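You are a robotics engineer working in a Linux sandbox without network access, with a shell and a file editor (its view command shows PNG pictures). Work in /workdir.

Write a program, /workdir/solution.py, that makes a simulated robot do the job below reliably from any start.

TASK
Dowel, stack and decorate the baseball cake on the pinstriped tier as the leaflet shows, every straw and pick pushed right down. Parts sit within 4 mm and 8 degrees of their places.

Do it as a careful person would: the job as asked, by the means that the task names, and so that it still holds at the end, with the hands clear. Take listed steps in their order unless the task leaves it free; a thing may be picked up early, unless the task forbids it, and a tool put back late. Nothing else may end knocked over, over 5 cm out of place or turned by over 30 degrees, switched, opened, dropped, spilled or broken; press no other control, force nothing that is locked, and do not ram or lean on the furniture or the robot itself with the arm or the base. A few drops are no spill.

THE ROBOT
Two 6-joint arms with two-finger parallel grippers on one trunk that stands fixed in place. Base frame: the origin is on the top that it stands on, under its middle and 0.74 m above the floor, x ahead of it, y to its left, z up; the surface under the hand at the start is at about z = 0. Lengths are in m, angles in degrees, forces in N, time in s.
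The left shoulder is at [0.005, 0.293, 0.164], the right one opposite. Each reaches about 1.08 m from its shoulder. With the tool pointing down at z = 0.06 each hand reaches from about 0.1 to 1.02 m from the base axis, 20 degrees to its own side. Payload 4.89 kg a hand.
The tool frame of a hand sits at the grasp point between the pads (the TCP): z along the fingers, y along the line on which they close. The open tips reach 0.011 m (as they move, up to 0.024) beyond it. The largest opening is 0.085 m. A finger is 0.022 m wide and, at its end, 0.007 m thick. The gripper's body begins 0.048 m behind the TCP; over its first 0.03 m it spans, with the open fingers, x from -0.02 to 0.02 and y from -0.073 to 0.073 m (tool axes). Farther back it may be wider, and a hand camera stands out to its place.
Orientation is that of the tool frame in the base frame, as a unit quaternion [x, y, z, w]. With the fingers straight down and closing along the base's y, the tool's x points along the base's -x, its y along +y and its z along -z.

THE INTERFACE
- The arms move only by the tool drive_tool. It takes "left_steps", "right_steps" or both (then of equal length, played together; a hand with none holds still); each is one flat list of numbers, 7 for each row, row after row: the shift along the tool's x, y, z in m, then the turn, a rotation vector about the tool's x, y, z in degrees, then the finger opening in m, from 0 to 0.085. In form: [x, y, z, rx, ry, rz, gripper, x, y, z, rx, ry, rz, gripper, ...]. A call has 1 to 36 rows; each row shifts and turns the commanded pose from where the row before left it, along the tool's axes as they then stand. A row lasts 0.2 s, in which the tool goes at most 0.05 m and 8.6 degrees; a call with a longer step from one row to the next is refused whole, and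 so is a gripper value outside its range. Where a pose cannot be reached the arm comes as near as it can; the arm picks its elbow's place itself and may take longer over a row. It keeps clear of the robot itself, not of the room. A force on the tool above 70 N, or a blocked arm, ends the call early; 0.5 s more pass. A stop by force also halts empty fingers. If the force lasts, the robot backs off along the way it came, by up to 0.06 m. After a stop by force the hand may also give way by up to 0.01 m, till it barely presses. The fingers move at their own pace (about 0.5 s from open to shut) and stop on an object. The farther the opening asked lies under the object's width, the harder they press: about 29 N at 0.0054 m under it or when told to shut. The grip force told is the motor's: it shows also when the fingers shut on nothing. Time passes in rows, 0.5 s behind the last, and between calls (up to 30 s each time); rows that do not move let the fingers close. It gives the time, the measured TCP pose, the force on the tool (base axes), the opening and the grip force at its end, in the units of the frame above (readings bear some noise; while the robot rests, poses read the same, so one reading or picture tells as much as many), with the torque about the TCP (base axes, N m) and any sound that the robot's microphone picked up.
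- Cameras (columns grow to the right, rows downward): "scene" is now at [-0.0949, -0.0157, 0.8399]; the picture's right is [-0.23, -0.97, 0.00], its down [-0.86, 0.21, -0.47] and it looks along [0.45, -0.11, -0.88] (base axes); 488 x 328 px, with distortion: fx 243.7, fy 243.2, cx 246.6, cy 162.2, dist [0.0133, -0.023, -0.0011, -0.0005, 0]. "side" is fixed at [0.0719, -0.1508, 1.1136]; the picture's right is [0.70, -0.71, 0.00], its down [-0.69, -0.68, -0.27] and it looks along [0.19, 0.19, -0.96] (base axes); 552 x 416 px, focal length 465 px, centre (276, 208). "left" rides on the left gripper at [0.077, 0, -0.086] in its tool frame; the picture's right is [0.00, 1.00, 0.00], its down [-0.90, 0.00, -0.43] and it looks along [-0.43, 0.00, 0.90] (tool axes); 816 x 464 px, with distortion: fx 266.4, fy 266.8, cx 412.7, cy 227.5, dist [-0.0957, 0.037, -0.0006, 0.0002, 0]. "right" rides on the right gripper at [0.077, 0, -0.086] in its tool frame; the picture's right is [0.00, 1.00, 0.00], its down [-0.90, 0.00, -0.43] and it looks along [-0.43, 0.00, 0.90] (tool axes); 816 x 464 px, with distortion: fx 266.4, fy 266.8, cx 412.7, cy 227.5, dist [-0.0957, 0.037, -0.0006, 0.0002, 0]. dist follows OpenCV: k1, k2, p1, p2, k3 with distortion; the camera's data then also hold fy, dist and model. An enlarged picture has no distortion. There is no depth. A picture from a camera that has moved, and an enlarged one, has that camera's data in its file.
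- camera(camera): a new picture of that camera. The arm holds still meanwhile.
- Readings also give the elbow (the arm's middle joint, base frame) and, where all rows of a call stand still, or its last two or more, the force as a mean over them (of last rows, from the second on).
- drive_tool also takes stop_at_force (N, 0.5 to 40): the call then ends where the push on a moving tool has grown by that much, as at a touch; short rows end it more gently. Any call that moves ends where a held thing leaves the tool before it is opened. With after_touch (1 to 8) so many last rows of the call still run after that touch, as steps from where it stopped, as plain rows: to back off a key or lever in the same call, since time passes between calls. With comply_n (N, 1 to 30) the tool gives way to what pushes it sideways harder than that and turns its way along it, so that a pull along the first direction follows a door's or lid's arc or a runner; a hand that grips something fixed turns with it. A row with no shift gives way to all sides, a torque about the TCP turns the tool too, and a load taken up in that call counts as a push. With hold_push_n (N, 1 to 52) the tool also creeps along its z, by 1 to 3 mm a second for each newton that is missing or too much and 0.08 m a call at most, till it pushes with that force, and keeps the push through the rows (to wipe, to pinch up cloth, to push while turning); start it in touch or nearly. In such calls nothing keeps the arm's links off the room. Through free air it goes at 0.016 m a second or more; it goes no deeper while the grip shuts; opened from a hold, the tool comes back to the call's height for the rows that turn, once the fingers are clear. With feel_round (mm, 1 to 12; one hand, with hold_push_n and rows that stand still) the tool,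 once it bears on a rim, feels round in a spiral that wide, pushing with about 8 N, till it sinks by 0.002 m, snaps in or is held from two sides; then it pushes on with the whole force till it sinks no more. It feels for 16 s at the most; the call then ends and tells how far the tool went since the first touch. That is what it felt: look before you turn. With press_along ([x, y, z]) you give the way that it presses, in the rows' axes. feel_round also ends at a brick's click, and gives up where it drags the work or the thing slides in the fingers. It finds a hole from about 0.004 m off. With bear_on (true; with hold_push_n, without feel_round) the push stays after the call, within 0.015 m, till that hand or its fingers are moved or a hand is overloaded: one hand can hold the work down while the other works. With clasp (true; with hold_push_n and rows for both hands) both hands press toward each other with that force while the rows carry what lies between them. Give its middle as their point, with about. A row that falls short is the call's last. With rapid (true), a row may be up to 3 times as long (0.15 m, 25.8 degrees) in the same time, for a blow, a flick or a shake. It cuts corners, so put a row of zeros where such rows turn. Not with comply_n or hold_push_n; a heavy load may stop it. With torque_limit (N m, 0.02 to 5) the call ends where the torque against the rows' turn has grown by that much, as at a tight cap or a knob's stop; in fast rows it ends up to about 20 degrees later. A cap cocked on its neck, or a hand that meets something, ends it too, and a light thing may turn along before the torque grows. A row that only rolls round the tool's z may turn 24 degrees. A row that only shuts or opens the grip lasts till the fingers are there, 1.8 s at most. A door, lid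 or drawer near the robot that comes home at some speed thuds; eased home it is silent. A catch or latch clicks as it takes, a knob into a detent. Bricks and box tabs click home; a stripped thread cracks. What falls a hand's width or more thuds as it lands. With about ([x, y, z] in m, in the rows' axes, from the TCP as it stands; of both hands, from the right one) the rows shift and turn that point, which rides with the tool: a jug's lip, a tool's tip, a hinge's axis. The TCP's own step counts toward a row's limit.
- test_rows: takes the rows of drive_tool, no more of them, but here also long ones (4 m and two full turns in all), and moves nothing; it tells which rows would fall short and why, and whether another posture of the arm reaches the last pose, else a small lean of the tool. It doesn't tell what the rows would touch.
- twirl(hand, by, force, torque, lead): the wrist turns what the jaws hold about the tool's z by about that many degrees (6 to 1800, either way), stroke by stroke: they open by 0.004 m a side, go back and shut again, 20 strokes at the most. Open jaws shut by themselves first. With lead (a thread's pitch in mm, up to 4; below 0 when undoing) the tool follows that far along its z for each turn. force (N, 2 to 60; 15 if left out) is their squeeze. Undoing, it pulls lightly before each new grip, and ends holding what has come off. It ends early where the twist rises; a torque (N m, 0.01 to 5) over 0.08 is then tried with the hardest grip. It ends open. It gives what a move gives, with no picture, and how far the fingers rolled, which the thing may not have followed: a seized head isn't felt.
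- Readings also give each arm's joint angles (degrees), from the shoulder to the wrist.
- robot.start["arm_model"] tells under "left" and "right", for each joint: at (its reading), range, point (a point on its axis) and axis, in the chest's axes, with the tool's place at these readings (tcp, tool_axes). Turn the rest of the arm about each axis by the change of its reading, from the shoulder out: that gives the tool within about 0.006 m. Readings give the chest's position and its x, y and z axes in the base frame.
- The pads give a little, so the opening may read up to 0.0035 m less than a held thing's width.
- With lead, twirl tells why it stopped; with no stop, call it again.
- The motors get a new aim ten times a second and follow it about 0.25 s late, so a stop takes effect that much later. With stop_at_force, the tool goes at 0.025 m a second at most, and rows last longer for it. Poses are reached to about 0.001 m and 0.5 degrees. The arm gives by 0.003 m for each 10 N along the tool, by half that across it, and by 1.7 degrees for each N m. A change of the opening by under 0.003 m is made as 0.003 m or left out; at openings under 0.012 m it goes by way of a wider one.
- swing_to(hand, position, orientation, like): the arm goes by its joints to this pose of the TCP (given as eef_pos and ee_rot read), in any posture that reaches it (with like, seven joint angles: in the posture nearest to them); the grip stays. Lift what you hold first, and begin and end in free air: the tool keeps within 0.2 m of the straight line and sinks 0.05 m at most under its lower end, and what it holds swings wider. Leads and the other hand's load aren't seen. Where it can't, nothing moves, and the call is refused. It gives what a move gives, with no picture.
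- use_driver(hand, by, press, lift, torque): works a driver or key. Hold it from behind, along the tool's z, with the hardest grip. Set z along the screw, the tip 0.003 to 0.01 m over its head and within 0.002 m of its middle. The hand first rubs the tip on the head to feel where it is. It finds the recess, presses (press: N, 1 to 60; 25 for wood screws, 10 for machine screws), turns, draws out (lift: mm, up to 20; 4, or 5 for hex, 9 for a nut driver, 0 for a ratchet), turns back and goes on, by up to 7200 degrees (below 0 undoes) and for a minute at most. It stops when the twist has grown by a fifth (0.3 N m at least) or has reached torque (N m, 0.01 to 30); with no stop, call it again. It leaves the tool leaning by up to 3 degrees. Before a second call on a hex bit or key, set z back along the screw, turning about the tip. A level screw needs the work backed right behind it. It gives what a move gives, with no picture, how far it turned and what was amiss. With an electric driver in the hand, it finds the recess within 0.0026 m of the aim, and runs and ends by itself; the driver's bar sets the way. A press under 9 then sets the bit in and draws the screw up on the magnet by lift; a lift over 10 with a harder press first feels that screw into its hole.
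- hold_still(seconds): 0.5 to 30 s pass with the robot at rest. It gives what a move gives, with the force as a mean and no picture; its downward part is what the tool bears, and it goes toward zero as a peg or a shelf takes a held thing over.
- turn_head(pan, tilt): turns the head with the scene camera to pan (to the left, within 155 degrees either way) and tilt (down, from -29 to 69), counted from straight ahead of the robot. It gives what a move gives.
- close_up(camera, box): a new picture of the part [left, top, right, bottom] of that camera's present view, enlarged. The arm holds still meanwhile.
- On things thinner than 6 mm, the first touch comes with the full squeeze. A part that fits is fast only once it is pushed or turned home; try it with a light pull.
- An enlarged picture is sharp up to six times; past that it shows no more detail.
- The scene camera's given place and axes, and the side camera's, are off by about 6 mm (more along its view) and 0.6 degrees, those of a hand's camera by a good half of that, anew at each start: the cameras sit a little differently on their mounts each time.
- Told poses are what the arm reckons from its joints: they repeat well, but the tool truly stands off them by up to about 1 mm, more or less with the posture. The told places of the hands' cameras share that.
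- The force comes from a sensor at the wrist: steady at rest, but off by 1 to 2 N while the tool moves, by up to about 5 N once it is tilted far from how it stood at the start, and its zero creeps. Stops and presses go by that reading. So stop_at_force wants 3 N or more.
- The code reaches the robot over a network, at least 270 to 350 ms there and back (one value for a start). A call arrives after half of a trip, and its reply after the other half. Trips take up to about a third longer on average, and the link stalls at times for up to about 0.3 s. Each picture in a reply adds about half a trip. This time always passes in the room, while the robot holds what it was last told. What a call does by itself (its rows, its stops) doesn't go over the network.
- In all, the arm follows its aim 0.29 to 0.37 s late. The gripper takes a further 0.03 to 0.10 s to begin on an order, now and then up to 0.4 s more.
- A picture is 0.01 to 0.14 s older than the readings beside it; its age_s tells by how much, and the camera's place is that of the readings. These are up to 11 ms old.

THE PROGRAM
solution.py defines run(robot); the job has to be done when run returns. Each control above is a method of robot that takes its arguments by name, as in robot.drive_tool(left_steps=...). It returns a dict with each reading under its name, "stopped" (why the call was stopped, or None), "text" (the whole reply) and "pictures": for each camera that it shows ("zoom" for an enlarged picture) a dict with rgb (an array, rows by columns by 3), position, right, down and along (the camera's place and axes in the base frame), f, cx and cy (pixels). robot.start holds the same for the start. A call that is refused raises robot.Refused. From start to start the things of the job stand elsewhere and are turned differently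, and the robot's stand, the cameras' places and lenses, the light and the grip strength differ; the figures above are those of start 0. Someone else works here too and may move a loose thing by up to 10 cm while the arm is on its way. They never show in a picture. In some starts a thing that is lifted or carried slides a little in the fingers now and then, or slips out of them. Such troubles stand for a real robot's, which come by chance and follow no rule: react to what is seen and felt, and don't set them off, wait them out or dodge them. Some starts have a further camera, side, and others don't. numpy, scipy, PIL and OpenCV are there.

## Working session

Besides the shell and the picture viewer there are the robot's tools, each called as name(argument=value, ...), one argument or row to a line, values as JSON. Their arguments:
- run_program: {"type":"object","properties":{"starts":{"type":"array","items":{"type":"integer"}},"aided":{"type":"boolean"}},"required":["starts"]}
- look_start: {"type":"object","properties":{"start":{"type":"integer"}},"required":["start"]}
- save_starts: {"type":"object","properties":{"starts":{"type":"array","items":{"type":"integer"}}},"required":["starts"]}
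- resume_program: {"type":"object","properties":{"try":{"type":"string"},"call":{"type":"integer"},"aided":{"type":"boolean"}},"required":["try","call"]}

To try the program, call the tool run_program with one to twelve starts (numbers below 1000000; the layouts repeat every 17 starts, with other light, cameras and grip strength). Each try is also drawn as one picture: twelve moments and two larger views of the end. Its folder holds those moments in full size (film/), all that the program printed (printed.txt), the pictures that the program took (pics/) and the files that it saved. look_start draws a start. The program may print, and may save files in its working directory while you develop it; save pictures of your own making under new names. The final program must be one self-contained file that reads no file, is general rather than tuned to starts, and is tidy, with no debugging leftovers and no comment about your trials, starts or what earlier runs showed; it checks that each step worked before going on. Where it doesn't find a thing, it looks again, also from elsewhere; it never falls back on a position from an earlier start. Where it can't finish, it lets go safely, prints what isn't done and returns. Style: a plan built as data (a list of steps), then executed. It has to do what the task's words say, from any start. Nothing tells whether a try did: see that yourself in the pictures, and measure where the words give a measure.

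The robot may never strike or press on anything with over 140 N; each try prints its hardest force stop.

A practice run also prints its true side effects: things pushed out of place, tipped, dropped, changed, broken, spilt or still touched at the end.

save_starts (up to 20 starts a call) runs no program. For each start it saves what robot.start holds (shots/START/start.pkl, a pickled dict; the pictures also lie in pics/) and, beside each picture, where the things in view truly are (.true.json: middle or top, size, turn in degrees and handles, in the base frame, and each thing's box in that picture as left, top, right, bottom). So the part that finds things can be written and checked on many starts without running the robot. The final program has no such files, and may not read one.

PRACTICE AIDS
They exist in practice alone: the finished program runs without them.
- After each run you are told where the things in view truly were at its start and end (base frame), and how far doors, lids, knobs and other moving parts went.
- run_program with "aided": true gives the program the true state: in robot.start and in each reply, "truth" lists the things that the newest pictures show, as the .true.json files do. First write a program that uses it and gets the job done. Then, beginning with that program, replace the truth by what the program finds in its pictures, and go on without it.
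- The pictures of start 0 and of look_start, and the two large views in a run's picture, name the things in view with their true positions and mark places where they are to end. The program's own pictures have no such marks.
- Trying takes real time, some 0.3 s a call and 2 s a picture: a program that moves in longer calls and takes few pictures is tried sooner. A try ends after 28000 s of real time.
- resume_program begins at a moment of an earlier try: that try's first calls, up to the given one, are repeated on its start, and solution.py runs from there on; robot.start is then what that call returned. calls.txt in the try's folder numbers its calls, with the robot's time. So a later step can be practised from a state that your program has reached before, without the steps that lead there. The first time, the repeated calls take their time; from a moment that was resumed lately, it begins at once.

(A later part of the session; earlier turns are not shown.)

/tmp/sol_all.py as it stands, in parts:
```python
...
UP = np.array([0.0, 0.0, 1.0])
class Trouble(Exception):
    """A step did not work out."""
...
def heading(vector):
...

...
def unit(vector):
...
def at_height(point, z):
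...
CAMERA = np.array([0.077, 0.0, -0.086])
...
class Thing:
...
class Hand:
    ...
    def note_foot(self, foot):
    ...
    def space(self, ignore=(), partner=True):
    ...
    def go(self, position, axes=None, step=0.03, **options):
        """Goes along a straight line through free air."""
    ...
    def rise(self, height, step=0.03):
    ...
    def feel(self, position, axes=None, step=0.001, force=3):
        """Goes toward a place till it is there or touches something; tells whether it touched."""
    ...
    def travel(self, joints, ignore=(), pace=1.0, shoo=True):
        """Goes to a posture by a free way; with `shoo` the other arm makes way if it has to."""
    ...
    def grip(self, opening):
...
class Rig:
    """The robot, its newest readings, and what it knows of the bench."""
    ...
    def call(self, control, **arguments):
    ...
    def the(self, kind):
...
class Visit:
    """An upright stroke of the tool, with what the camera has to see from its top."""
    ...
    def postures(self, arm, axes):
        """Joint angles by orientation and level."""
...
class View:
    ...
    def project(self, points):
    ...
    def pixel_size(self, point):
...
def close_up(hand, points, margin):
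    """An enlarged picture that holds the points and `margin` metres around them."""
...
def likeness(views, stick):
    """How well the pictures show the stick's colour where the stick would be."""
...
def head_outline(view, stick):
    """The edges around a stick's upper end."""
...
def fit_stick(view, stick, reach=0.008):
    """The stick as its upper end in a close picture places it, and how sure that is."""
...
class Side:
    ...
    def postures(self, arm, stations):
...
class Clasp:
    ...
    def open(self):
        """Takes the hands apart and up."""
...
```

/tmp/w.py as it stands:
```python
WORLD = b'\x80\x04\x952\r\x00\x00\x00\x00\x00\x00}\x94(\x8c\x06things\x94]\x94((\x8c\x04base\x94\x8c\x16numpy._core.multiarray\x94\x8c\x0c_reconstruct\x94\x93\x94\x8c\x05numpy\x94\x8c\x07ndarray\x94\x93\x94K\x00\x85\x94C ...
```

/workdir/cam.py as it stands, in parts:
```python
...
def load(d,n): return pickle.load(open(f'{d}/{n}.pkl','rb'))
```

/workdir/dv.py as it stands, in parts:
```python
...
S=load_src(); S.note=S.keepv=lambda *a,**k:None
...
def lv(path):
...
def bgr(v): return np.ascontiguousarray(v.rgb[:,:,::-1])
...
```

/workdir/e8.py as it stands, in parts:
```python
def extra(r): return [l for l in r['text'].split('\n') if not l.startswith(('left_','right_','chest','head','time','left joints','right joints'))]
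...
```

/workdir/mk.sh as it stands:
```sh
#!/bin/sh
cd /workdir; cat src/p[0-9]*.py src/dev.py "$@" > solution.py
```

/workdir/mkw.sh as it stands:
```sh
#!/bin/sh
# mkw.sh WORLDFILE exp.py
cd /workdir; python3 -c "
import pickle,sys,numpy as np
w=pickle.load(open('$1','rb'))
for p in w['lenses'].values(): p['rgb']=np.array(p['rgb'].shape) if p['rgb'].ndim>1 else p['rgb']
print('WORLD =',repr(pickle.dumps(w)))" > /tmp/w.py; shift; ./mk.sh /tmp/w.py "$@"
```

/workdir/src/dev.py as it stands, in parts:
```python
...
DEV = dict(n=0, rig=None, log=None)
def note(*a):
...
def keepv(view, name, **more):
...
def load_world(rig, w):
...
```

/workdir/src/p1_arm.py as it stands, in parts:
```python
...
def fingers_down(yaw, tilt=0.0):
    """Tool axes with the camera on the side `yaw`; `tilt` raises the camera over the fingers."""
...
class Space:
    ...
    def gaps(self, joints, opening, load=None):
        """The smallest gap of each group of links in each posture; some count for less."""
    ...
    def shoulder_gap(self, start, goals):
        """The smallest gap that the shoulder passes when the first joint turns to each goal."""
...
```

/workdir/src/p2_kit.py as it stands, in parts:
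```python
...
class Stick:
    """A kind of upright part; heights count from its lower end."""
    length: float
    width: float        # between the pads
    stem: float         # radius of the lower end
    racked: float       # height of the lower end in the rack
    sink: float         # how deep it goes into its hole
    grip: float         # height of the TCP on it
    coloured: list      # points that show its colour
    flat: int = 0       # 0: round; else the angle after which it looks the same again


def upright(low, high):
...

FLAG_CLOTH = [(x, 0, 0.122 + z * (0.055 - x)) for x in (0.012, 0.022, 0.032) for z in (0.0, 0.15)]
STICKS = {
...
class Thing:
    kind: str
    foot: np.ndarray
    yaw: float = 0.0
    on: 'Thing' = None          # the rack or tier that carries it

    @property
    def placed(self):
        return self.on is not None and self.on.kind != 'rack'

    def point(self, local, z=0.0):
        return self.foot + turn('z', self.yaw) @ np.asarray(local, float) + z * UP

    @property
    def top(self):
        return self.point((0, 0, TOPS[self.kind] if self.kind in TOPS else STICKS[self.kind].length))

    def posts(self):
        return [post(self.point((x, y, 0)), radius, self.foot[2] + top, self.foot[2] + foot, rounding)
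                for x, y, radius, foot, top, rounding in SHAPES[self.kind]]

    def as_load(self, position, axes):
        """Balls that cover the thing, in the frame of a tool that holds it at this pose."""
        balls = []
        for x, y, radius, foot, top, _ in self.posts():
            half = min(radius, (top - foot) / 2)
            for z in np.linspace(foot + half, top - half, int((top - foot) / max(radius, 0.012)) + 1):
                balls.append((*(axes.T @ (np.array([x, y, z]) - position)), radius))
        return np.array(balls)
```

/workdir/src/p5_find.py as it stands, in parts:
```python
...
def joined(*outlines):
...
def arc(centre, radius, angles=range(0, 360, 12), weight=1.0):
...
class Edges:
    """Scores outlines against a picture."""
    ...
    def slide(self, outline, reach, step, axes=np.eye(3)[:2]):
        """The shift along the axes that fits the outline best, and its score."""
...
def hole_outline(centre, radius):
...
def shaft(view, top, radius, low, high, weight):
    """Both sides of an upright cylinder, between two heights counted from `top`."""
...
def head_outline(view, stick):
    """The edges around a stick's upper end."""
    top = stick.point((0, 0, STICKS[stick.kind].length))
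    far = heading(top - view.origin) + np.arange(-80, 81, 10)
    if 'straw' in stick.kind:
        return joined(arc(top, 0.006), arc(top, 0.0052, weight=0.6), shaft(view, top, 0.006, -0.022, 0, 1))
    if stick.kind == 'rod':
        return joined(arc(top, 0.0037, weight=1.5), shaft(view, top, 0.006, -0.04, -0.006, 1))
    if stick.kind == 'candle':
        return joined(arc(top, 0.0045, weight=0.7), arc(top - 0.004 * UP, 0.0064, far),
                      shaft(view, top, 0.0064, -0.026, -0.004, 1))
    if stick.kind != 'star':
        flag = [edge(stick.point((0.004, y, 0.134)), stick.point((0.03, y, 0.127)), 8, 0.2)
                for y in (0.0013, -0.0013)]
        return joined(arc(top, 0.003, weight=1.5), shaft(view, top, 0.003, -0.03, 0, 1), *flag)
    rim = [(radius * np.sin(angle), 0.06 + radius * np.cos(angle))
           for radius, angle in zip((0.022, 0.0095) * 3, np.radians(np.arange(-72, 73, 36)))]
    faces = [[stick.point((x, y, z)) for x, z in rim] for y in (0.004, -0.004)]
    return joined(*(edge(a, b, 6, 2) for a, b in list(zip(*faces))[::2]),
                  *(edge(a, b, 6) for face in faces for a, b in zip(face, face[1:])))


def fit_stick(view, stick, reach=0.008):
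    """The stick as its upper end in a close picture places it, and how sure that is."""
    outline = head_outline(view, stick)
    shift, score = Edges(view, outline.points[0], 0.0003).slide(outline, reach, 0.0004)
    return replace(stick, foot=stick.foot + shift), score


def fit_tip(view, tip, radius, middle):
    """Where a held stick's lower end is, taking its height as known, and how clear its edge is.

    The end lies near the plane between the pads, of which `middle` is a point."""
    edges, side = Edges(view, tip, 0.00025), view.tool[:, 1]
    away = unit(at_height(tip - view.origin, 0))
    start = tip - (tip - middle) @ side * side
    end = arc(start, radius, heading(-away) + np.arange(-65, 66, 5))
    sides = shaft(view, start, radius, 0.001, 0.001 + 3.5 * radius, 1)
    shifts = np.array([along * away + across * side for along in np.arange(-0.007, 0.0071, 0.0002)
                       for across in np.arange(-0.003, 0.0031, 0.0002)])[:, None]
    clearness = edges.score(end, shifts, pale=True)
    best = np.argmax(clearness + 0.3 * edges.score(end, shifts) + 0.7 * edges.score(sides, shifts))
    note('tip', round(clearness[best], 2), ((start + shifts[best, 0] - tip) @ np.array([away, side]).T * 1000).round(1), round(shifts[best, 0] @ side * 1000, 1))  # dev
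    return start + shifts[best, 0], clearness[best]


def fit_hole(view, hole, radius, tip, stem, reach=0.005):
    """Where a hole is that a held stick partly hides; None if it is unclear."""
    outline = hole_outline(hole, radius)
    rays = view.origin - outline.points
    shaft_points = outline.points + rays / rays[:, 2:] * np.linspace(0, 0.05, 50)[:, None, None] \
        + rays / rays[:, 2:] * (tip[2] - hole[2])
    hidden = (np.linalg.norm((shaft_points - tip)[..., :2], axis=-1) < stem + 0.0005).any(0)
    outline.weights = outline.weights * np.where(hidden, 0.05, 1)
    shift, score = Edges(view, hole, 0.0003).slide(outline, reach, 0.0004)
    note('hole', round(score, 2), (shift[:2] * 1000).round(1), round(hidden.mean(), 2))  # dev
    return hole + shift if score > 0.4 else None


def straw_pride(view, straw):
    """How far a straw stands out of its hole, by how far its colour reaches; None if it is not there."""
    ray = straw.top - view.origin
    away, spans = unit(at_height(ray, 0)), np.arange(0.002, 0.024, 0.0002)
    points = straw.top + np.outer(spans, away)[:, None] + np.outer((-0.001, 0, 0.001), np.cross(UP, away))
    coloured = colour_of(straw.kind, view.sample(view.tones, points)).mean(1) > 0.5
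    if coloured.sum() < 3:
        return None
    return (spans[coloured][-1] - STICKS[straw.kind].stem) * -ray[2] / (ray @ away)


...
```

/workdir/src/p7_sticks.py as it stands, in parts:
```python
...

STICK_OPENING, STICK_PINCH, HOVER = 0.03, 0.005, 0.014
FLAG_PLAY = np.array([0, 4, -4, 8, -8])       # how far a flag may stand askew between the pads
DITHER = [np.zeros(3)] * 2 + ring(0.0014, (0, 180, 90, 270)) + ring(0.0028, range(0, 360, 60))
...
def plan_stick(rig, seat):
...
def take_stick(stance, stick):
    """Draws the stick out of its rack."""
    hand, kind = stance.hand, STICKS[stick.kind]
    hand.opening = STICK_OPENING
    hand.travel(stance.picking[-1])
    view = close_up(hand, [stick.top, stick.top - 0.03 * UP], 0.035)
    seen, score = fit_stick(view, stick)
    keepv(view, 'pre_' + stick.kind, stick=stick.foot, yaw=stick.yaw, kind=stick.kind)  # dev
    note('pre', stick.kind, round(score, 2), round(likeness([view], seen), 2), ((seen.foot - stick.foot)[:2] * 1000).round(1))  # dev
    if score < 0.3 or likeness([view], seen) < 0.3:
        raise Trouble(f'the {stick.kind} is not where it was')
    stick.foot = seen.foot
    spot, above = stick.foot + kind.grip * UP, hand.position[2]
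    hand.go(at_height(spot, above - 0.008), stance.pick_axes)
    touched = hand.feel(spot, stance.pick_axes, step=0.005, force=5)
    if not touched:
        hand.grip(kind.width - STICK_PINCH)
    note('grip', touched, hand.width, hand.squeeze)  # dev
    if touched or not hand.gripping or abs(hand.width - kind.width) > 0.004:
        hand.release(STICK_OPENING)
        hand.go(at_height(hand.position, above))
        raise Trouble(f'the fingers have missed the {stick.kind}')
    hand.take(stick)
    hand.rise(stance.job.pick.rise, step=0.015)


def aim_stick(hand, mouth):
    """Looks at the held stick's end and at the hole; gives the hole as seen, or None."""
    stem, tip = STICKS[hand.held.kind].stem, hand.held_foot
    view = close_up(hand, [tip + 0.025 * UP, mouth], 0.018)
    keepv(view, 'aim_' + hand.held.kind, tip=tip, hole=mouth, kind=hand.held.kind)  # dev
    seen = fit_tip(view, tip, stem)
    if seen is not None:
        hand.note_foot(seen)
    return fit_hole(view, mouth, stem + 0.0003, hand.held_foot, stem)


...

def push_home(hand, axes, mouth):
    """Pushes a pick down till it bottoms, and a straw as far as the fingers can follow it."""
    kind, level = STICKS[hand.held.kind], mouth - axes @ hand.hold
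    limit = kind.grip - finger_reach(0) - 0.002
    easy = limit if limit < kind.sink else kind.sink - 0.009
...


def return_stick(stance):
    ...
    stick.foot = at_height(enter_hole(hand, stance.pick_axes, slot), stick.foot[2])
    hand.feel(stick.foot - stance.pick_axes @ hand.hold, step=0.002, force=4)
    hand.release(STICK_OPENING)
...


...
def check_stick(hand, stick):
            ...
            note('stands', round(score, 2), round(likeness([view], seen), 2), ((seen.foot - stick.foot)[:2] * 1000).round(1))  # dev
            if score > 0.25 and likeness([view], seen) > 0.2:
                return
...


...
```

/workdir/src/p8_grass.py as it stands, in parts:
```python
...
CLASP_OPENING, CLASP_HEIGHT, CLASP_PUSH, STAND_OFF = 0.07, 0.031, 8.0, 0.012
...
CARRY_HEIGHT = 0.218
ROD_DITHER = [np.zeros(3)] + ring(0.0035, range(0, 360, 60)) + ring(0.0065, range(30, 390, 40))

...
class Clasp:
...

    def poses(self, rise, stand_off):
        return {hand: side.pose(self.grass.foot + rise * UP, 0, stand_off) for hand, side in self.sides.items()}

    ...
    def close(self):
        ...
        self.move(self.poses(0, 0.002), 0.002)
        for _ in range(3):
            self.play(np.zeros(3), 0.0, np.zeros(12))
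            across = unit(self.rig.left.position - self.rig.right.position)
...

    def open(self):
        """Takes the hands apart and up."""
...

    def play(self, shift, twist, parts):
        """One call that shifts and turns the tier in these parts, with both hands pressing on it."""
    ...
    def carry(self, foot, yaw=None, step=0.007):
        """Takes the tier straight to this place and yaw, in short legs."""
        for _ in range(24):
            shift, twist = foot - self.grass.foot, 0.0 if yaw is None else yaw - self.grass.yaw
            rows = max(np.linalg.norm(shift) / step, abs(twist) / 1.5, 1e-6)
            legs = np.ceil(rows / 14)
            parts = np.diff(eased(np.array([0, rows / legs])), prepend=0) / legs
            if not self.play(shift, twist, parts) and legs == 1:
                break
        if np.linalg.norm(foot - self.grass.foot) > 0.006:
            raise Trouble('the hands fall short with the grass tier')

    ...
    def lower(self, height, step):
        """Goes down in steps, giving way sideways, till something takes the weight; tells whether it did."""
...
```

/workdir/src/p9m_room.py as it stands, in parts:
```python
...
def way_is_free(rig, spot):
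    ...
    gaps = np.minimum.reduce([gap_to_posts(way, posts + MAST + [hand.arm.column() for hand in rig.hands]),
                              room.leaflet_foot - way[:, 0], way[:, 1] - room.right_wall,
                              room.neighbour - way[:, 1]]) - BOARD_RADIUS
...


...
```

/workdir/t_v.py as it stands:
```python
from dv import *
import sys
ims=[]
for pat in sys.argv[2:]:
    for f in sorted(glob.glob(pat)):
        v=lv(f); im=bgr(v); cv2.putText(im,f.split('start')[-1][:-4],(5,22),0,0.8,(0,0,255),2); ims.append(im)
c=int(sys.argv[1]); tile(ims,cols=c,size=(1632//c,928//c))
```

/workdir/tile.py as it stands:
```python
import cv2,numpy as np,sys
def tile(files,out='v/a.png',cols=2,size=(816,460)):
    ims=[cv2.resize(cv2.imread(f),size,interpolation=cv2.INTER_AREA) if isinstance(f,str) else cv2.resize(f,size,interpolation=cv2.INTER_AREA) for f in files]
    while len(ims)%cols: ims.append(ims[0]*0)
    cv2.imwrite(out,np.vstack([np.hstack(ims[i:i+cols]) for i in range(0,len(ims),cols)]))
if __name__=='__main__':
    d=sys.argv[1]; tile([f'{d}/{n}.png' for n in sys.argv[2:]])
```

```bash
cd /workdir; grep -h measured runs/038_start*/log.txt | sed 's/Room(right_wall=//; s/back_wall=0.7,//; s/leaflet_//g' | sed -E 's/([0-9]\.[0-9]{3})[0-9]+/\1/g' | cut -c14-; ls runs/038_start52/*.pkl | tail -22 | tr '\n' ' '; python3 t_v.py 2 'runs/038_start52/*relocate*' 'runs/038_start52/014*' 'runs/038_start46/002*'  'runs/038_start46/001*'
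```

```text
 base [ 0.352  -0.121] 176.3 grass [0.440 0.160] 66.8 rack [ 0.249  -0.400] 106.0 rack [0.288 0.123] 93.5 ball [ 0.448 -0.379] -33.5 -0.621,  foot=0.528, end=-0.229, neighbour=0.252)
 base [ 0.363 -0.035] 179.0 grass [0.344 0.266] 59.3 rack [ 0.214  -0.307] 101.5 rack [0.183 0.234] 80.0 ball [ 0.373 -0.254] 3.0 -0.537,  foot=0.535, end=-0.101, neighbour=0.363)
 base [ 0.315 -0.429] 176.4 grass [ 0.432 -0.180] 64.1 rack [ 0.207 -0.723] 86.0 rack [ 0.283 -0.162] 90.5 ball [ 0.369 -0.666] 244.0 -0.931,  foot=0.524, end=-0.497, neighbour=-0.036)
 base [ 0.353 -0.025] -1.1 grass [0.419 0.244 ] 76.8 rack [ 0.208 -0.325] 113.5 rack [0.244 0.232] 78.0 ball [ 0.489 -0.252] 74.5 -0.524,  foot=0.531, end=-0.161, neighbour=0.361)
 base [ 0.351 -0.221] -180.0 grass [0.443 0.008] 64.0 rack [ 0.361 -0.551] 95.0 rack [0.267 0.012] 86.0 ball [ 0.518  -0.553] 126.5 -0.727,  foot=0.533, end=-0.237, neighbour=0.139)
 base [ 0.369 -0.424 ] -178.9 grass [ 0.428  -0.160] 69.8 rack [ 0.203 -0.690] 97.5 rack [ 0.282 -0.182] 94.0 ball [ 0.439 -0.675] -43.0 -0.940,  foot=0.524, end=-0.523, neighbour=-0.054)
 base [ 0.389 -0.124] 179.9 grass [0.434 0.146] 56.7 rack [ 0.304  -0.424] 84.0 rack [0.2    0.132] 107.5 ball [ 0.564 -0.334] 253.0 -0.631,  foot=0.529, end=-0.192, neighbour=0.262)
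 base [ 0.332 -0.120] 5.9 grass [0.361 0.117] 68.9 rack [ 0.255 -0.462] 68.0 rack [0.180 0.136] 103.5 ball [ 0.463 -0.386] 242.0 -0.626,  foot=0.480, end=-0.192, neighbour=0.266)
 base [ 0.305 -0.08  ] 177.3 grass [0.351 0.181] 41.4 rack [ 0.270 -0.410] 108.5 rack [0.172 0.173] 84.5 ball [ 0.468 -0.315] -40.0 -0.576,  foot=0.473, end=-0.132, neighbour=0.301)
 base [ 0.329 -0.011] 179.0 grass [0.415 0.220] 65.9 rack [ 0.253 -0.284] 61.0 rack [0.254  0.241] 92.5 ball [ 0.577 -0.231] 110.5 -0.539,  foot=0.521, end=-0.127, neighbour=0.368)
 base [ 0.298 -0.065] 178.0 grass [0.399 0.201] 60.0 rack [ 0.204  -0.359] 115.0 rack [0.233 0.19  ] 96.5 ball [ 0.404 -0.298] 96.0 -0.571,  foot=0.483, end=-0.139, neighbour=0.318)
runs/038_start52/052_aim_short_straw.pkl runs/038_start52/053_after_short_straw.pkl runs/038_start52/054_examine_ball.pkl runs/038_start52/055_rod_top.pkl runs/038_start52/056_pre_ball.pkl runs/038_start52/057_pre_ball.pkl runs/038_start52/058_examine_base.pkl runs/038_start52/059_examine_ball.pkl runs/038_start52/060_relocate.pkl runs/038_start52/061_examine_ball.pkl runs/038_start52/062_examine_base.pkl runs/038_start52/063_examine_ball.pkl runs/038_start52/064_examine_base.pkl runs/038_start52/065_examine_ball.pkl runs/038_start52/066_examine_base.pkl runs/038_start52/067_examine_ball.pkl runs/038_start52/068_examine_base.pkl runs/038_start52/069_examine_ball.pkl runs/038_start52/070_examine_base.pkl runs/038_start52/071_examine_ball.pkl runs/038_start52/072_examine_base.pkl runs/038_start52/073_examine_ball.pkl 
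```

View /workdir/v/a.png

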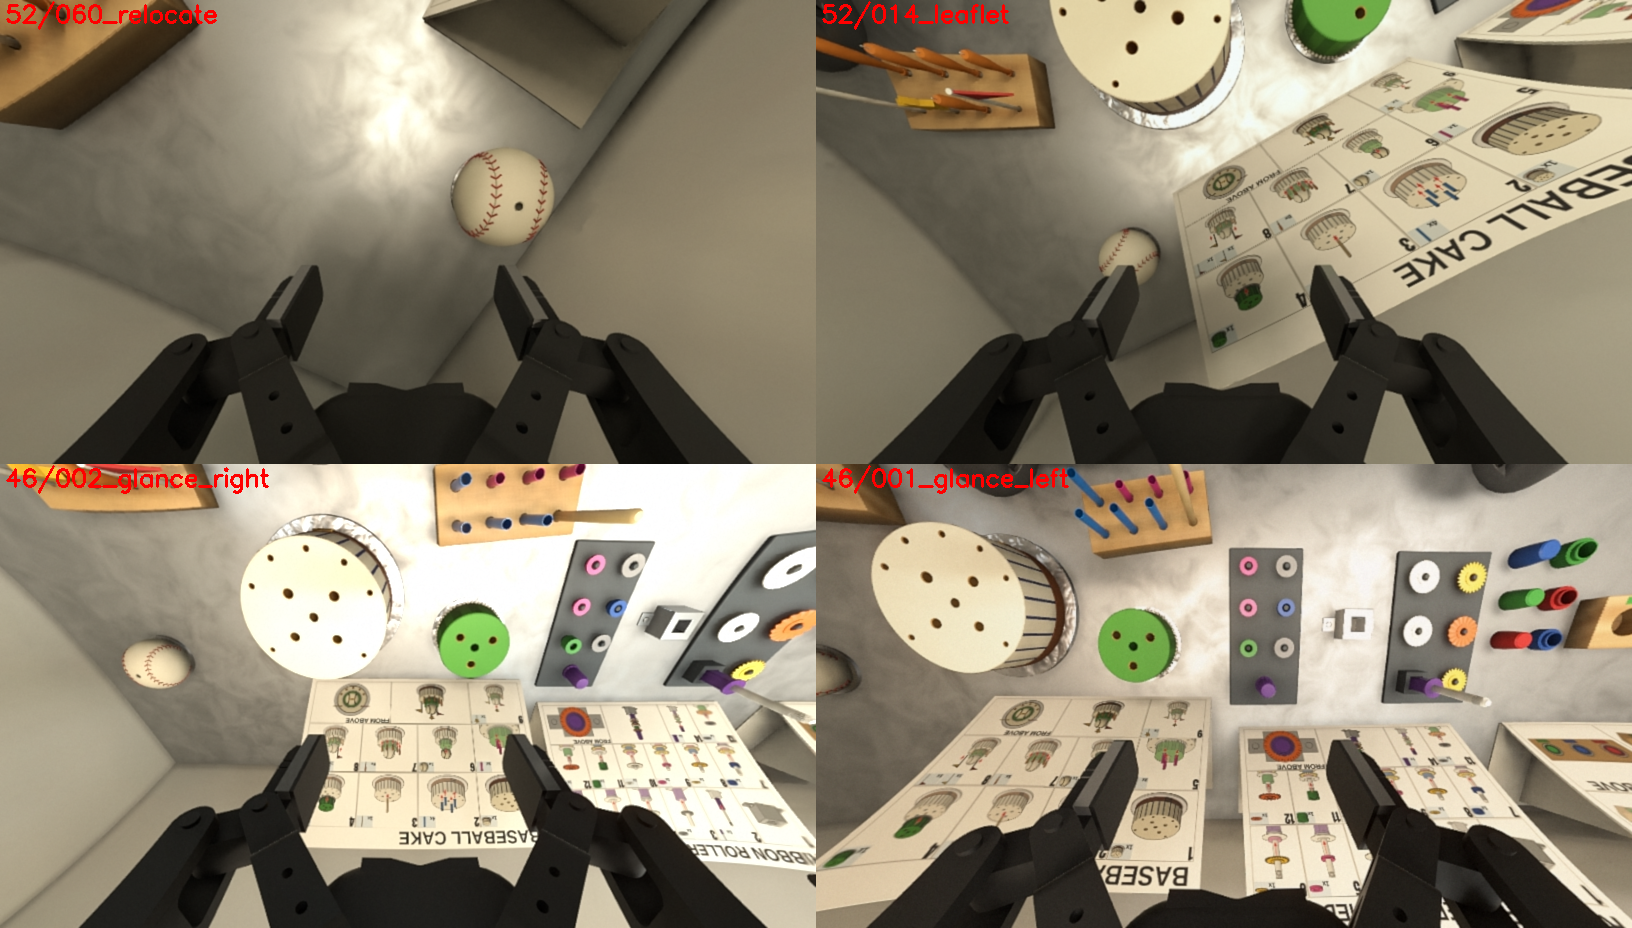

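```bash
cd /workdir; cat t_cl.py | head -40; cat > t_46.py <<'E'
from dv import *
exec(open('src/dev.py').read().split('def save_world')[1].join(['def save_world','']),S.__dict__)
class Robot:
    class Refused(Exception): pass
def rig_of(d,w):
    w=pickle.load(open(d+'/'+w+'.world','rb'))
    r=Robot(); r.start=pickle.load(open('shots/0/start.pkl','rb')); rig=S.Rig(r); S.load_world(rig,w); return rig
if __name__=='__main__':
    rig=rig_of('runs/038_start46','w_checking_the_cameras'); print(rig.room)
    ball=rig.the('ball'); h=rig.right
    for tilt in S.LOOK_TILTS:
        offset=-S.fingers_down(0,tilt)@(S.CAMERA+0.2*S.CLEAR_RAY)
        visit=S.Visit(ball.top+offset[2]*S.UP,0.0,h.opening,[ball.top],aside=offset[0])
        axes=np.array([S.fingers_down(y,tilt) for y in S.ROUND_YAWS]); J=visit.postures(h.arm,axes)[:,0]
        g=h.space(partner=False).gaps(J,h.opening); i=g.min(1).argmax(); print(tilt,J[i].round(),g[i],h.space().shoulder_gap(h.joints[0],J[i:i+1,0]))
    print(h.joints)
E
python3 t_46.py; sed -n 50,75p src/p1_arm.py
```

```text
from dv import *
import time,sys
exec(open('src/truths.py').read(),S.__dict__)
LEAF={4:0.526,8:0.526,12:0.48}
def mk(n,s=None):
    st=pickle.load(open(f'shots/{n if s is None else s}/start.pkl','rb')); rig=S.Rig(sim.Fake(st,S.Arm)); S.true_world(rig,n)
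    if n in LEAF: rig.room.leaflet_foot=LEAF[n]-0.003
    return rig
def dowel(rig):
    b=rig.the('base')
    for t,h in zip(rig.all('long straw'),S.STRAW_HOLES): t.foot=b.point(h,0.012); t.on=b
    r=rig.the('rod'); r.foot=b.foot+0.012*S.UP; r.on=b
if __name__=='__main__':
  for n,to in [(n,None) for n in range(17)]+[(4,(0.373,-0.5)),(8,(0.385,-0.47)),(12,(0.36,-0.555)),(4,(0.39,-0.43)),(8,(0.395,-0.425)),(12,(0.355,-0.431))]:
    rig=mk(n); b,g=rig.the('base'),rig.the('grass')
    if to: b.foot=np.array([*to,0])
    dowel(rig); t0=time.time(); d=S.wrap(b.yaw-g.yaw,120); out=[]
    for tw_ in ([d,d-np.sign(d)*120] if abs(d)>30 else [d]):
        p=S.plan_clasp(rig,g,b.top,tw_); out.append(p and 'c%.1f az%d l%d,%d tw%d'%(p[0],p[1][0].azimuth,p[1][0].lean,p[1][1].lean,p[2]))
    print(n,to,out,'%.1fs'%(time.time()-t0))
Room(right_wall=np.float64(-0.9221), back_wall=0.7, leaflet_foot=np.float64(0.449), leaflet_end=np.float64(-0.6921), neighbour=np.float64(-0.04397383456443308))
10 [-50.  14.  97. 105.  98. -50.] [0.027 0.054 0.082 0.037 1.   ] [-0.01]
20 [ -50.   -7.  132.  142.  100. -152.] [0.027 0.056 0.171 0.056 1.   ] [-0.01]
0 [-54.   5. 109. 114.  90. -94.] [0.012 0.056 0.123 0.068 1.   ] [-0.01]
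30 [ -52.  -10.  143.  162.   99. -164.] [0.022 0.056 0.116 0.067 1.   ] [-0.01]
-10 [-57.   5. 109. 113. 100.  93.] [0.003 0.054 0.106 0.062 1.   ] [-0.01]
42 [ -48.   -2.  152.  190.  105. -163.] [0.019 0.057 0.049 0.062 1.   ] [-0.01]
-22 [-50.   2. 117. 130. 109.  58.] [0.027 0.061 0.129 0.061 1.   ] [-0.01]
[ -1.  -24.  103.2  79.3  90.   -1. ]
def fingers_down(yaw, tilt=0.0):
    """Tool axes with the camera on the side `yaw`; `tilt` raises the camera over the fingers."""
    return turn('z', yaw) @ np.diag([1.0, -1.0, -1.0]) @ turn('y', tilt)


# ---------------------------------------------------------------- the arms

CAMERA = np.array([0.077, 0.0, -0.086])
HOUSING, UPPER_ARM, FOREARM, GRIPPER, LOAD = range(5)
LEAST_GAP = np.array([-0.001, 0.002, 0.002, 0.002, 0.002])


def finger_reach(opening):
    """How far the finger tips stand beyond the TCP."""
    return 0.024 - 0.013 * (opening / 0.085) ** 3


def gripper_balls(opening):
    """Balls (x, y, z, radius) that cover the gripper, in the tool frame."""
    tip, half = finger_reach(opening), opening / 2
    balls = [(0, 0, -0.065, 0.02), (-0.042, 0, -0.122, 0.02), (0.055, 0, -0.12, 0.022)]
    for side in (1, -1):
        balls += [(0, side * (half + 0.004), tip - 0.009, 0.011),
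                  (0, side * (half + 0.005), tip - 0.026, 0.012),
                  (0, side * (half + 0.014), tip - 0.045, 0.018),
                  (0, side * (half / 2 + 0.035), -0.048, 0.019),
```

```bash
cd /workdir; for s in 56 43 44; do grep -B5 -A1 "rod is not" runs/038_start$s/log.txt | cut -c1-150; echo; done; grep -h " rod [0-9]" runs/038_start*/log.txt | grep -v pre; grep -h "pre rod" runs/038_start*/log.txt; ls runs/038_start{56,43,44}/*rod*.pkl | tr '\n' ' '
```

```text
 237 pride -0.00040667752499511014
 237 true long[0.269, -0.035, 0.059] y57.0 t0 z[0.012, 0.107] [ 0.2683 -0.0369  0.107 ]
 237 == rod
 237 stance left 0.0 0
 242 pre rod 0.29 1.0 [ 0.1 -1.7]
 242 TROUBLE the rod is not where it was
 242 == rod

 242 pride 0.0007958063485720674
 242 true long[0.359, -0.094, 0.059] y96.0 t0 z[0.012, 0.107] [ 0.3605 -0.0932  0.107 ]
 242 == rod
 242 stance left 0.0 0
 246 pre rod 0.3 0.94 [8.  1.9]
 246 TROUBLE the rod is not where it was
 246 == rod

 240 pride 0.0003808285871709958
 240 true long[0.366, -0.147, 0.059] y82.0 t0 z[0.012, 0.107] [ 0.3661 -0.1446  0.107 ]
 240 == rod
 240 stance left 0.0 0
 245 pre rod 0.3 0.92 [0.3 0.4]
 245 TROUBLE the rod is not where it was
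 245 == rod

 534 rod 0.68 [ 1.5 -0.2  0. ]
 624 rod 0.74 [0.3 0.  0. ]
 526 rod 0.71 [-1.7 -1.   0. ]
 541 rod 0.72 [-0.3  1.2  0. ]
 562 rod 0.66 [-0.8 -0.4  0. ]
 564 rod 0.66 [-2.  -2.5  0. ]
 558 rod 0.71 [-1.4 -1.   0. ]
 520 rod 0.59 [1.3 0.9 0. ]
 587 rod 0.65 [0.4 2.8 0. ]
 241 pre rod 0.33 1.0 [-0.3 -0.3]
 237 pre rod 0.48 1.0 [0.6 0.2]
 252 pre rod 0.36 0.97 [1.3 0.1]
 237 pre rod 0.46 1.0 [ 1.2 -0.6]
 255 pre rod 0.48 1.0 [ 0.5 -0.2]
 249 pre rod 0.4 1.0 [1.2 0.1]
 246 pre rod 0.3 0.94 [8.  1.9]
 263 pre rod 0.34 1.0 [ 1.  -0.4]
 245 pre rod 0.3 0.92 [0.3 0.4]
 261 pre rod 0.4 0.93 [0.4 0.3]
 253 pre rod 0.31 1.0 [ 0.3 -0.4]
 239 pre rod 0.42 1.0 [ 0.2 -0.4]
 242 pre rod 0.29 1.0 [ 0.1 -1.7]
 259 pre rod 0.39 1.0 [0.1 0.1]
runs/038_start43/031_pre_rod.pkl runs/038_start43/034_pre_rod.pkl runs/038_start43/035_aim_rod.pkl runs/038_start43/036_aim_rod.pkl runs/038_start43/037_after_rod.pkl runs/038_start43/058_rod_top.pkl runs/038_start44/031_pre_rod.pkl runs/038_start44/034_pre_rod.pkl runs/038_start44/035_aim_rod.pkl runs/038_start44/036_aim_rod.pkl runs/038_start44/037_after_rod.pkl runs/038_start44/058_rod_top.pkl runs/038_start56/031_pre_rod.pkl runs/038_start56/034_pre_rod.pkl runs/038_start56/035_aim_rod.pkl runs/038_start56/036_aim_rod.pkl runs/038_start56/037_after_rod.pkl runs/038_start56/063_rod_top.pkl 
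```

```bash
cd /workdir; cat > t_pre.py <<'E'
from dv import *
import sys
ims=[]
for f in [f for pat in sys.argv[1:] for f in sorted(glob.glob(pat))]:
    v=lv(f); im=bgr(v); st=S.Thing(v.extra['kind'],v.extra['stick'],v.extra['yaw'])
    seen,c=S.fit_stick(v,st)
    px=v.project(st.top); R=int(0.022/v.pixel_size(st.top)); N=116
    M=np.float32([[N/R,0,N-px[0]*N/R],[0,N/R,N*1.2-px[1]*N/R]])
    im=cv2.warpAffine(im,M,(2*N,2*N))
    for p in v.project(S.head_outline(v,seen).points)[::2]: cv2.circle(im,tuple(int(round(x)) for x in M@np.r_[p,1]),1,(0,0,255),-1)
    n=f.split('start')[-1]; cv2.putText(im,'%s %.2f %.2f %s'%(n[:n.index('_')],c,S.likeness([v],seen),((seen.foot-st.foot)[:2]*1000).round(1)),(2,12),0,0.42,(255,0,0),1); ims.append(im)
print(len(ims)); tile(ims,cols=7,size=(232,232))
E
python3 t_pre.py 'runs/038_start*/*pre_rod*' 'runs/038_start4[013]/*pennant*' 2>&1 | tail -1; python3 t_pre.py 'runs/038_start*/*pre_rod*' 'runs/038_start4[01]/*pre*pennant*'  'runs/038_start38/*pre*pennant*' 'runs/038_start41/*pre*star*'
```

```text
KeyError: 'stick'
24
```

View /workdir/v/a.png

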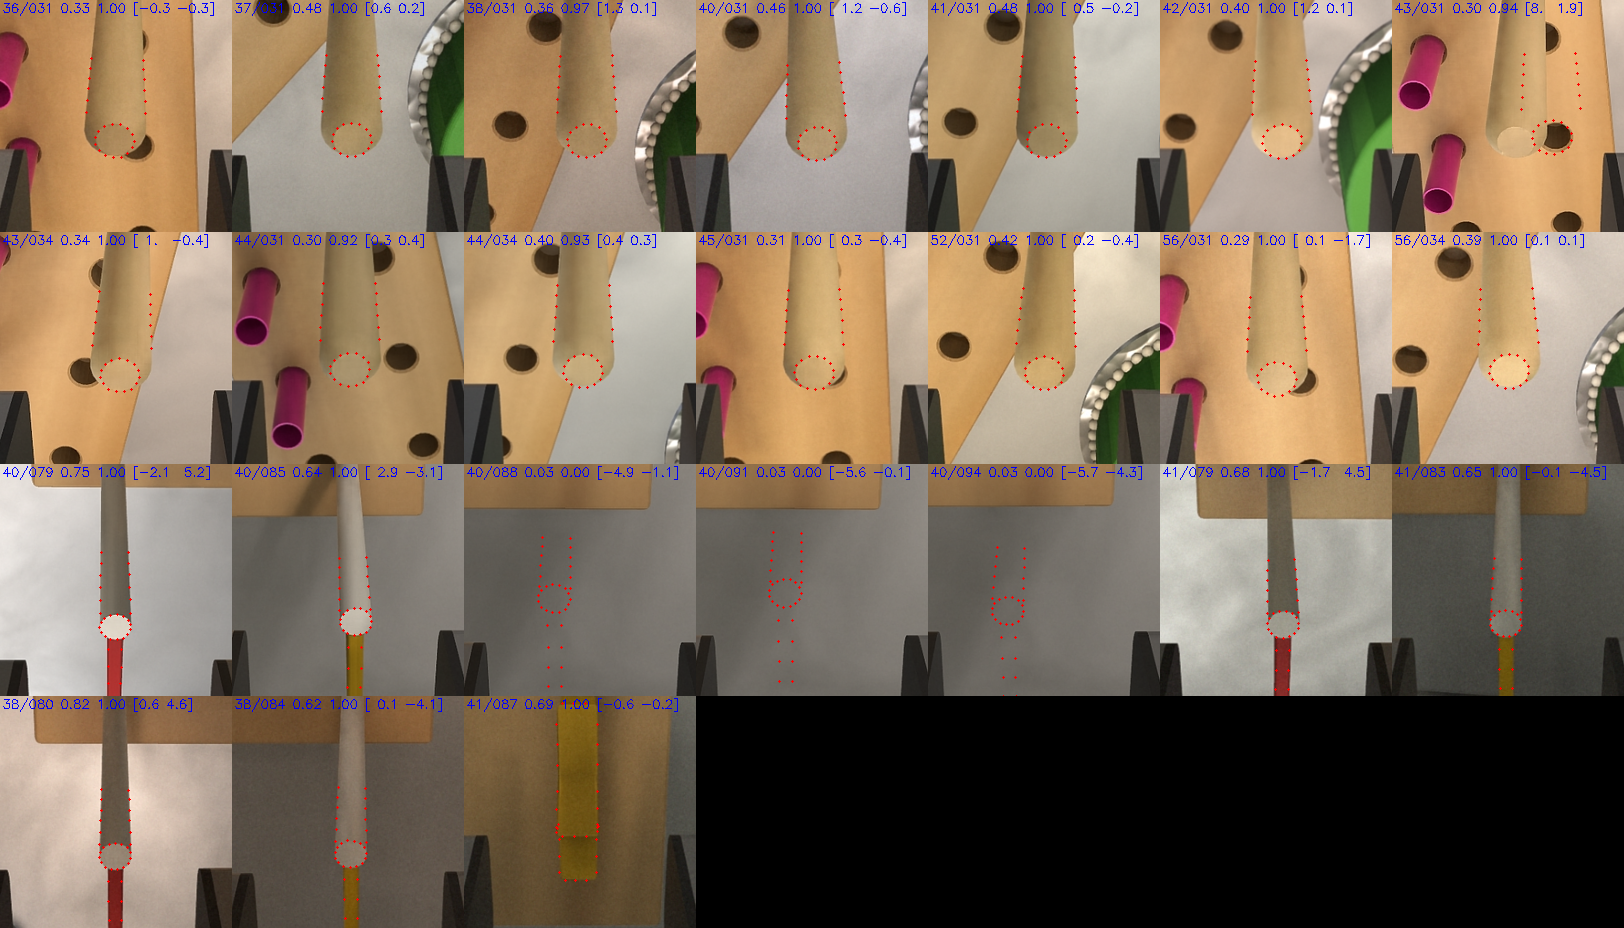

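```bash
cd /workdir; python3 - <<'E'
def sub(p,old,new,cnt=1):
    s=open(p).read(); assert s.count(old)>=1,(p,old); open(p,'w').write(s.replace(old,new)) 
def between(p,a,b,new):
    s=open(p).read(); i=s.index(a); j=s.index(b,i) if b else len(s); open(p,'w').write(s[:i]+new+s[j:])
# kit
p='src/p2_kit.py'
sub(p,"    width: float        # between the pads\n","    width: float        # between the pads\n    pinch: float        # the opening that holds it without crushing it\n")
between(p,"FLAG_CLOTH = ","RACKS = ",'''FLAG_CLOTH = [(x, 0, 0.122 + z * (0.055 - x)) for x in (0.01, 0.02, 0.03, 0.04) for z in (0.0, 0.15)]
PENNANT = Stick(0.135, 0.006, 0.0048, 0.003, 0.004, 0.022, 0.133, FLAG_CLOTH, 360, lean=0.005)
STICKS = {
    'long straw': Stick(0.0945, 0.012, 0.007, 0.006, 0.02, 0.095, 0.0985, upright(0.05, 0.092)),
    'short straw': Stick(0.058, 0.012, 0.007, 0.006, 0.02, 0.058, 0.062, upright(0.036, 0.056)),
    'rod': Stick(0.187, 0.012, 0.007, 0.006, 0.005, 0.095, 0.18, upright(0.11, 0.183)),
    'candle': Stick(0.086, 0.013, 0.008, 0.003, 0.02, 0.022, 0.082, upright(0.05, 0.08)),
    'red pennant': PENNANT,
    'yellow pennant': PENNANT,
    'star': Stick(0.082, 0.008, 0.004, 0.003, 0.02, 0.022, 0.076,
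                  [(x, 0, 0.062) for x in (-0.012, -0.006, 0, 0.006, 0.012)], 180),
}
''')
sub(p,"looks the same again\n","looks the same again\n    lean: float = 0.0   # how far its own weight tips its top over, in the play of a hole\n")
# find
p='src/p5_find.py'
sub(p,"return joined(arc(top, 0.0037, weight=1.5), shaft(view, top, 0.006, -0.04, -0.006, 1))","return joined(arc(top, 0.0037), shaft(view, top, 0.006, -0.05, -0.006, 1.5))")
between(p,"def fit_stick(","def fit_tip(",'''def fit_stick(view, stick, reach=0.005):
    """The stick, upright under its top as a close picture shows that, and how sure this is."""
    stick = replace(stick, foot=stick.point((STICKS[stick.kind].lean, 0, 0)))
    outline = head_outline(view, stick)
    shift, score = Edges(view, outline.points[0], 0.0003).slide(outline, reach, 0.0004)
    return replace(stick, foot=stick.foot + shift), score


''')
between(p,"def fit_tip(","def straw_pride(",'''def fit_tip(view, tip, radius, middle):
    """Where a held stick's lower end is seen against a dark hole, or None; its height is taken as known.

    The end lies near the plane between the pads, of which `middle` is a point."""
    edges, side = Edges(view, tip, 0.00025), view.tool[:, 1]
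    away = unit(at_height(tip - view.origin, 0))
    start = tip - (tip - middle) @ side * side
    end = arc(start, radius, heading(-away) + np.arange(-65, 66, 5))
    sides = shaft(view, start, radius, 0.001, 0.001 + 3.5 * radius, 1)
    shifts = np.array([along * away + across * side for along in np.arange(-0.006, 0.0061, 0.0002)
                       for across in np.arange(-0.0034, 0.0035, 0.0002)])[:, None]
    clearness = edges.score(end, shifts, pale=True)
    best = np.argmax(clearness + 0.3 * edges.score(end, shifts) + 0.7 * edges.score(sides, shifts))
    note('tip', round(clearness[best], 2), ((start + shifts[best, 0] - tip) @ np.array([away, side]).T * 1000).round(1), round(shifts[best, 0] @ side * 1000, 1))  # dev
    return start + shifts[best, 0] if clearness[best] > 0.5 else None


def fit_hole(view, hole, tip, stem):
    """Where a hole is that a held stick partly hides; None if it is unclear."""
    outline = hole_outline(hole, stem + 0.0003)
    rays = view.origin - outline.points
    heights = tip[2] - hole[2] + np.linspace(0, 0.05, 50)[:, None, None]
    sight_lines = outline.points + rays / rays[:, 2:] * heights
    hidden = (np.linalg.norm((sight_lines - tip)[..., :2], axis=-1) < stem + 0.0005).any(0)
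    outline.weights = outline.weights * np.where(hidden, 0.05, 1)
    shift, score = Edges(view, hole, 0.0003).slide(outline, 0.005, 0.0004)
    note('hole', round(score, 2), (shift[:2] * 1000).round(1), round(hidden.mean(), 2))  # dev
    return hole + shift if score > 0.4 else None


''')
# sticks
p='src/p7_sticks.py'
sub(p,"STICK_OPENING, STICK_PINCH, HOVER = 0.03, 0.005, 0.014","STICK_OPENING, HOVER = 0.03, 0.014")
sub(p,"DITHER = [np","SCAN = (0, -0.004, 0.004, -0.008, 0.008)\nDITHER = [np")
sub(p,"if score < 0.3 or likeness([view], seen) < 0.3:","if score < 0.2 or likeness([view], seen) < 0.3:")
sub(p,"""    stick.foot = seen.foot
    spot, above = stick.foot + kind.grip * UP""","""    spot, above = seen.foot + kind.grip * UP""")
sub(p,"hand.grip(kind.width - STICK_PINCH)","hand.grip(kind.pinch)")
between(p,"def aim_stick(","def push_home(",'''def move_tip(hand, axes, place, **options):
    """Takes the held stick's end to a place, or till it touches something."""
    return hand.feel(place - axes @ hand.hold, axes, **options)


def back_out(hand, mouth):
    """Lifts the held stick's end off the top beside the hole; an early touch tells that it hangs lower."""
    if hand.held_foot[2] > mouth[2] + 0.001:
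        hand.note_foot(at_height(hand.held_foot, mouth[2] - 0.001))
    hand.rise(mouth[2] + 0.005 - hand.held_foot[2], step=0.004)


def look_at_tip(hand, mouth):
    view = close_up(hand, [hand.held_foot + 0.025 * UP, mouth], 0.018)
    keepv(view, 'aim_' + hand.held.kind, tip=hand.held_foot, hole=mouth, kind=hand.held.kind)  # dev
    return view


def find_tip(hand, axes, mouth):
    """Notes where the held stick's end is, by holding its edge in front of the dark hole."""
    stem, ray = STICKS[hand.held.kind].stem, mouth - hand.position - axes @ CAMERA
    away = unit(at_height(ray, 0))
    spot = mouth + min(stem * -ray[2] / (ray @ away), HOVER) * UP
    for offset in SCAN:
        if move_tip(hand, axes, spot + offset * away, step=0.002):
            back_out(hand, mouth)
            move_tip(hand, axes, spot + offset * away, step=0.002)
        seen = fit_tip(look_at_tip(hand, mouth), at_height(mouth, hand.held_foot[2]), stem, hand.position)
        if seen is not None:
            hand.note_foot(seen)
            return


def enter_hole(hand, axes, mouth):
    """Puts the held stick's end into the hole that is seen near `mouth`; gives where that hole is."""
    mouth = fit_hole(look_at_tip(hand, mouth), mouth, hand.held_foot, STICKS[hand.held.kind].stem)
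    if mouth is None:
        raise Trouble('the hole is not where it was')
    for offset in DITHER:
        find_tip(hand, axes, mouth)
        move_tip(hand, axes, mouth + offset + 0.0025 * UP, step=0.002)
        for force in (3, 5):
            if hand.held_foot[2] < mouth[2] + 0.003:
                move_tip(hand, axes, mouth + offset - 0.008 * UP, step=0.0007, force=force)
                note('entry', force, ((hand.held_foot - mouth) * 1000).round(1))  # dev
            if hand.held_foot[2] < mouth[2] - 0.0052:
                return mouth
            if hand.held_foot[2] > mouth[2] + 0.001:
                break
        back_out(hand, mouth)
    raise Trouble(f'the {hand.held.kind} does not find its hole')


''')
sub(p,"""    hand.feel(stick.foot - stance.pick_axes @ hand.hold, step=0.002, force=4)""","""    move_tip(hand, stance.pick_axes, stick.foot, step=0.002, force=4)""")
sub(p,"if score > 0.25 and likeness([view], seen) > 0.2:","if score > 0.18 and likeness([view], seen) > 0.2:")
# grass
p='src/p8_grass.py'
sub(p,"""            rows = max(np.linalg.norm(shift) / step, abs(twist) / 1.5, 1e-6)
""","""            rows = max(np.linalg.norm(shift) / step, np.hypot(*shift[:2]) / 0.0035, abs(twist) / 1.5, 1e-6)
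""")
sub(p,"for _ in range(24):","for _ in range(30):")
between(p,"        for _ in range(3):\n            self.play(np.zeros(3)","    def open(self)",'''        if not self.press():
            raise Trouble('the hands find nothing between them')
        self.held_span = self.span

    def press(self):
        """Lets the hands press on the spot till they hold firmly; tells whether they do."""
        for _ in range(3):
            self.play(np.zeros(3), 0.0, np.zeros(12))
            if self.firm:
                return True
        return False

''')
sub(p,"""    def poses(self, rise""","""    @property
    def firm(self):
        left, right = self.rig.hands
        return (left.force - right.force) @ unit(left.position - right.position) / 2 > 0.75 * CLASP_PUSH

    def poses(self, rise""")
sub(p,"""            if not self.play(shift, twist, parts) and legs == 1:
                break
""","""            stopped = self.play(shift, twist, parts)
            if not self.firm:
                self.press()
            if not stopped and legs == 1:
                break
""")
E
cat > /tmp/exp.py <<'E'
def _resume(rig, steps):
    load_world(rig, pickle.loads(WORLD))
    seat = steps[[s.name for s in steps].index('red pennant')].arguments[0]
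    stick, stance = plan_stick(rig, seat); hand = stance.hand; hand.opening = 0.03
    hand.travel(stance.picking[-1]); above = hand.position
    def look():
        view = close_up(hand, [stick.top], 0.02); keepv(view, 'exp', stick=stick.foot, yaw=stick.yaw, kind=stick.kind); return view
    seen, score = fit_stick(look(), stick); spot = seen.foot + 0.133 * UP
    hand.go(at_height(spot, above[2] - 0.008), stance.pick_axes)
    for o in (0.0055, 0.005, 0.0045, 0.004):
        hand.feel(spot, stance.pick_axes, step=0.005, force=5)
        hand.grip(o); note('ask', o, hand.width, hand.squeeze)
        rig.call('hold_still', seconds=5); note('  later', hand.width, hand.squeeze, hand.force)
        hand.grip(0.03); hand.go(above); look()
    return steps[[s.name for s in steps].index('red pennant'):]
DEV['resume'] = _resume
_Rig = Rig
def Rig(robot):
    robot.start.setdefault('pictures', {}); return _Rig(robot)
E
./res.sh 038_start41 "candle 5"; ./mkw.sh runs/038_start41/w_candle_5.world /tmp/exp.py; python3 -c "import solution"
```

```text
313 811.6 s drive_tool
```

```bash
cd /workdir; sed -i 's/            if not self.firm:/            if np.hypot(*shift[:2]) > 0.01 and not self.firm:/' src/p8_grass.py; ./mkw.sh runs/038_start41/w_candle_5.world /tmp/exp.py; python3 -c "import solution"
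```

```text
(no output)
```

resume_program(
  try="038_start41",
  call=313,
  aided=true,
)

```text
start 41: the program ran to its end; ended at 940 s after 57 calls; force stops 0; side effects: none; picture: runs/039_start41/film.png
truly, at the start (base frame, m): pinstriped tier middle [0.352, -0.223, 0.054], turned -90.0 degrees; grass tier middle [0.442, 0.009, 0.031], turned -87.0 degrees; baseball tier middle [0.517, -0.555, 0.039], turned -144.0 degrees; long dowel straw middle [0.238, -0.054, 0.067], turned 86.0 degrees; long dowel straw middle [0.291, 0.034, 0.067], turned 86.0 degrees; long dowel straw middle [0.288, -0.011, 0.067], turned 86.0 degrees; long dowel straw middle [0.284, -0.057, 0.067], turned 86.0 degrees; short dowel straw middle [0.249, 0.084, 0.049], turned 86.0 degrees; short dowel straw middle [0.245, 0.038, 0.049], turned 86.0 degrees; short dowel straw middle [0.242, -0.008, 0.049], turned 86.0 degrees; centre rod middle [0.295, 0.08, 0.099], turned 86.0 degrees; bat candle middle [0.331, -0.486, 0.063], turned 95.0 degrees; bat candle middle [0.335, -0.532, 0.063], turned 95.0 degrees; bat candle middle [0.339, -0.578, 0.063], turned 95.0 degrees; bat candle middle [0.343, -0.624, 0.063], turned 95.0 degrees; bat candle middle [0.381, -0.528, 0.063], turned 95.0 degrees
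truly, at the end (base frame, m): pinstriped tier middle [0.352, -0.224, 0.054], turned -90.0 degrees; grass tier middle [0.352, -0.225, 0.138], turned -90.0 degrees; baseball tier middle [0.351, -0.223, 0.208], turned -90.0 degrees; long dowel straw middle [0.381, -0.254, 0.059], turned 42.0 degrees; long dowel straw middle [0.321, -0.193, 0.059], turned 80.0 degrees; long dowel straw middle [0.322, -0.254, 0.059], turned 45.0 degrees; long dowel straw middle [0.383, -0.193, 0.059], turned 66.0 degrees; short dowel straw middle [0.383, -0.226, 0.14], turned 125.0 degrees; short dowel straw middle [0.336, -0.199, 0.14], turned 127.0 degrees; short dowel straw middle [0.336, -0.253, 0.14], turned 79.0 degrees; centre rod middle [0.352, -0.224, 0.106], turned 63.0 degrees; bat candle middle [0.266, -0.222, 0.128], turned 65.0 degrees; bat candle middle [0.278, -0.267, 0.128], turned 95.0 degrees; bat candle middle [0.28, -0.179, 0.128], turned 85.0 degrees; bat candle middle [0.314, -0.147, 0.128], turned -165.0 degrees; bat candle middle [0.313, -0.301, 0.128], turned -95.0 degrees
red pennant: the red pennant is not seen to be home
red pennant: the red pennant is not seen to be home
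red pennant: the red pennant is not seen to be home
red pennant: the red pennant is not seen to be home
not done: red pennant, yellow pennant, star
```

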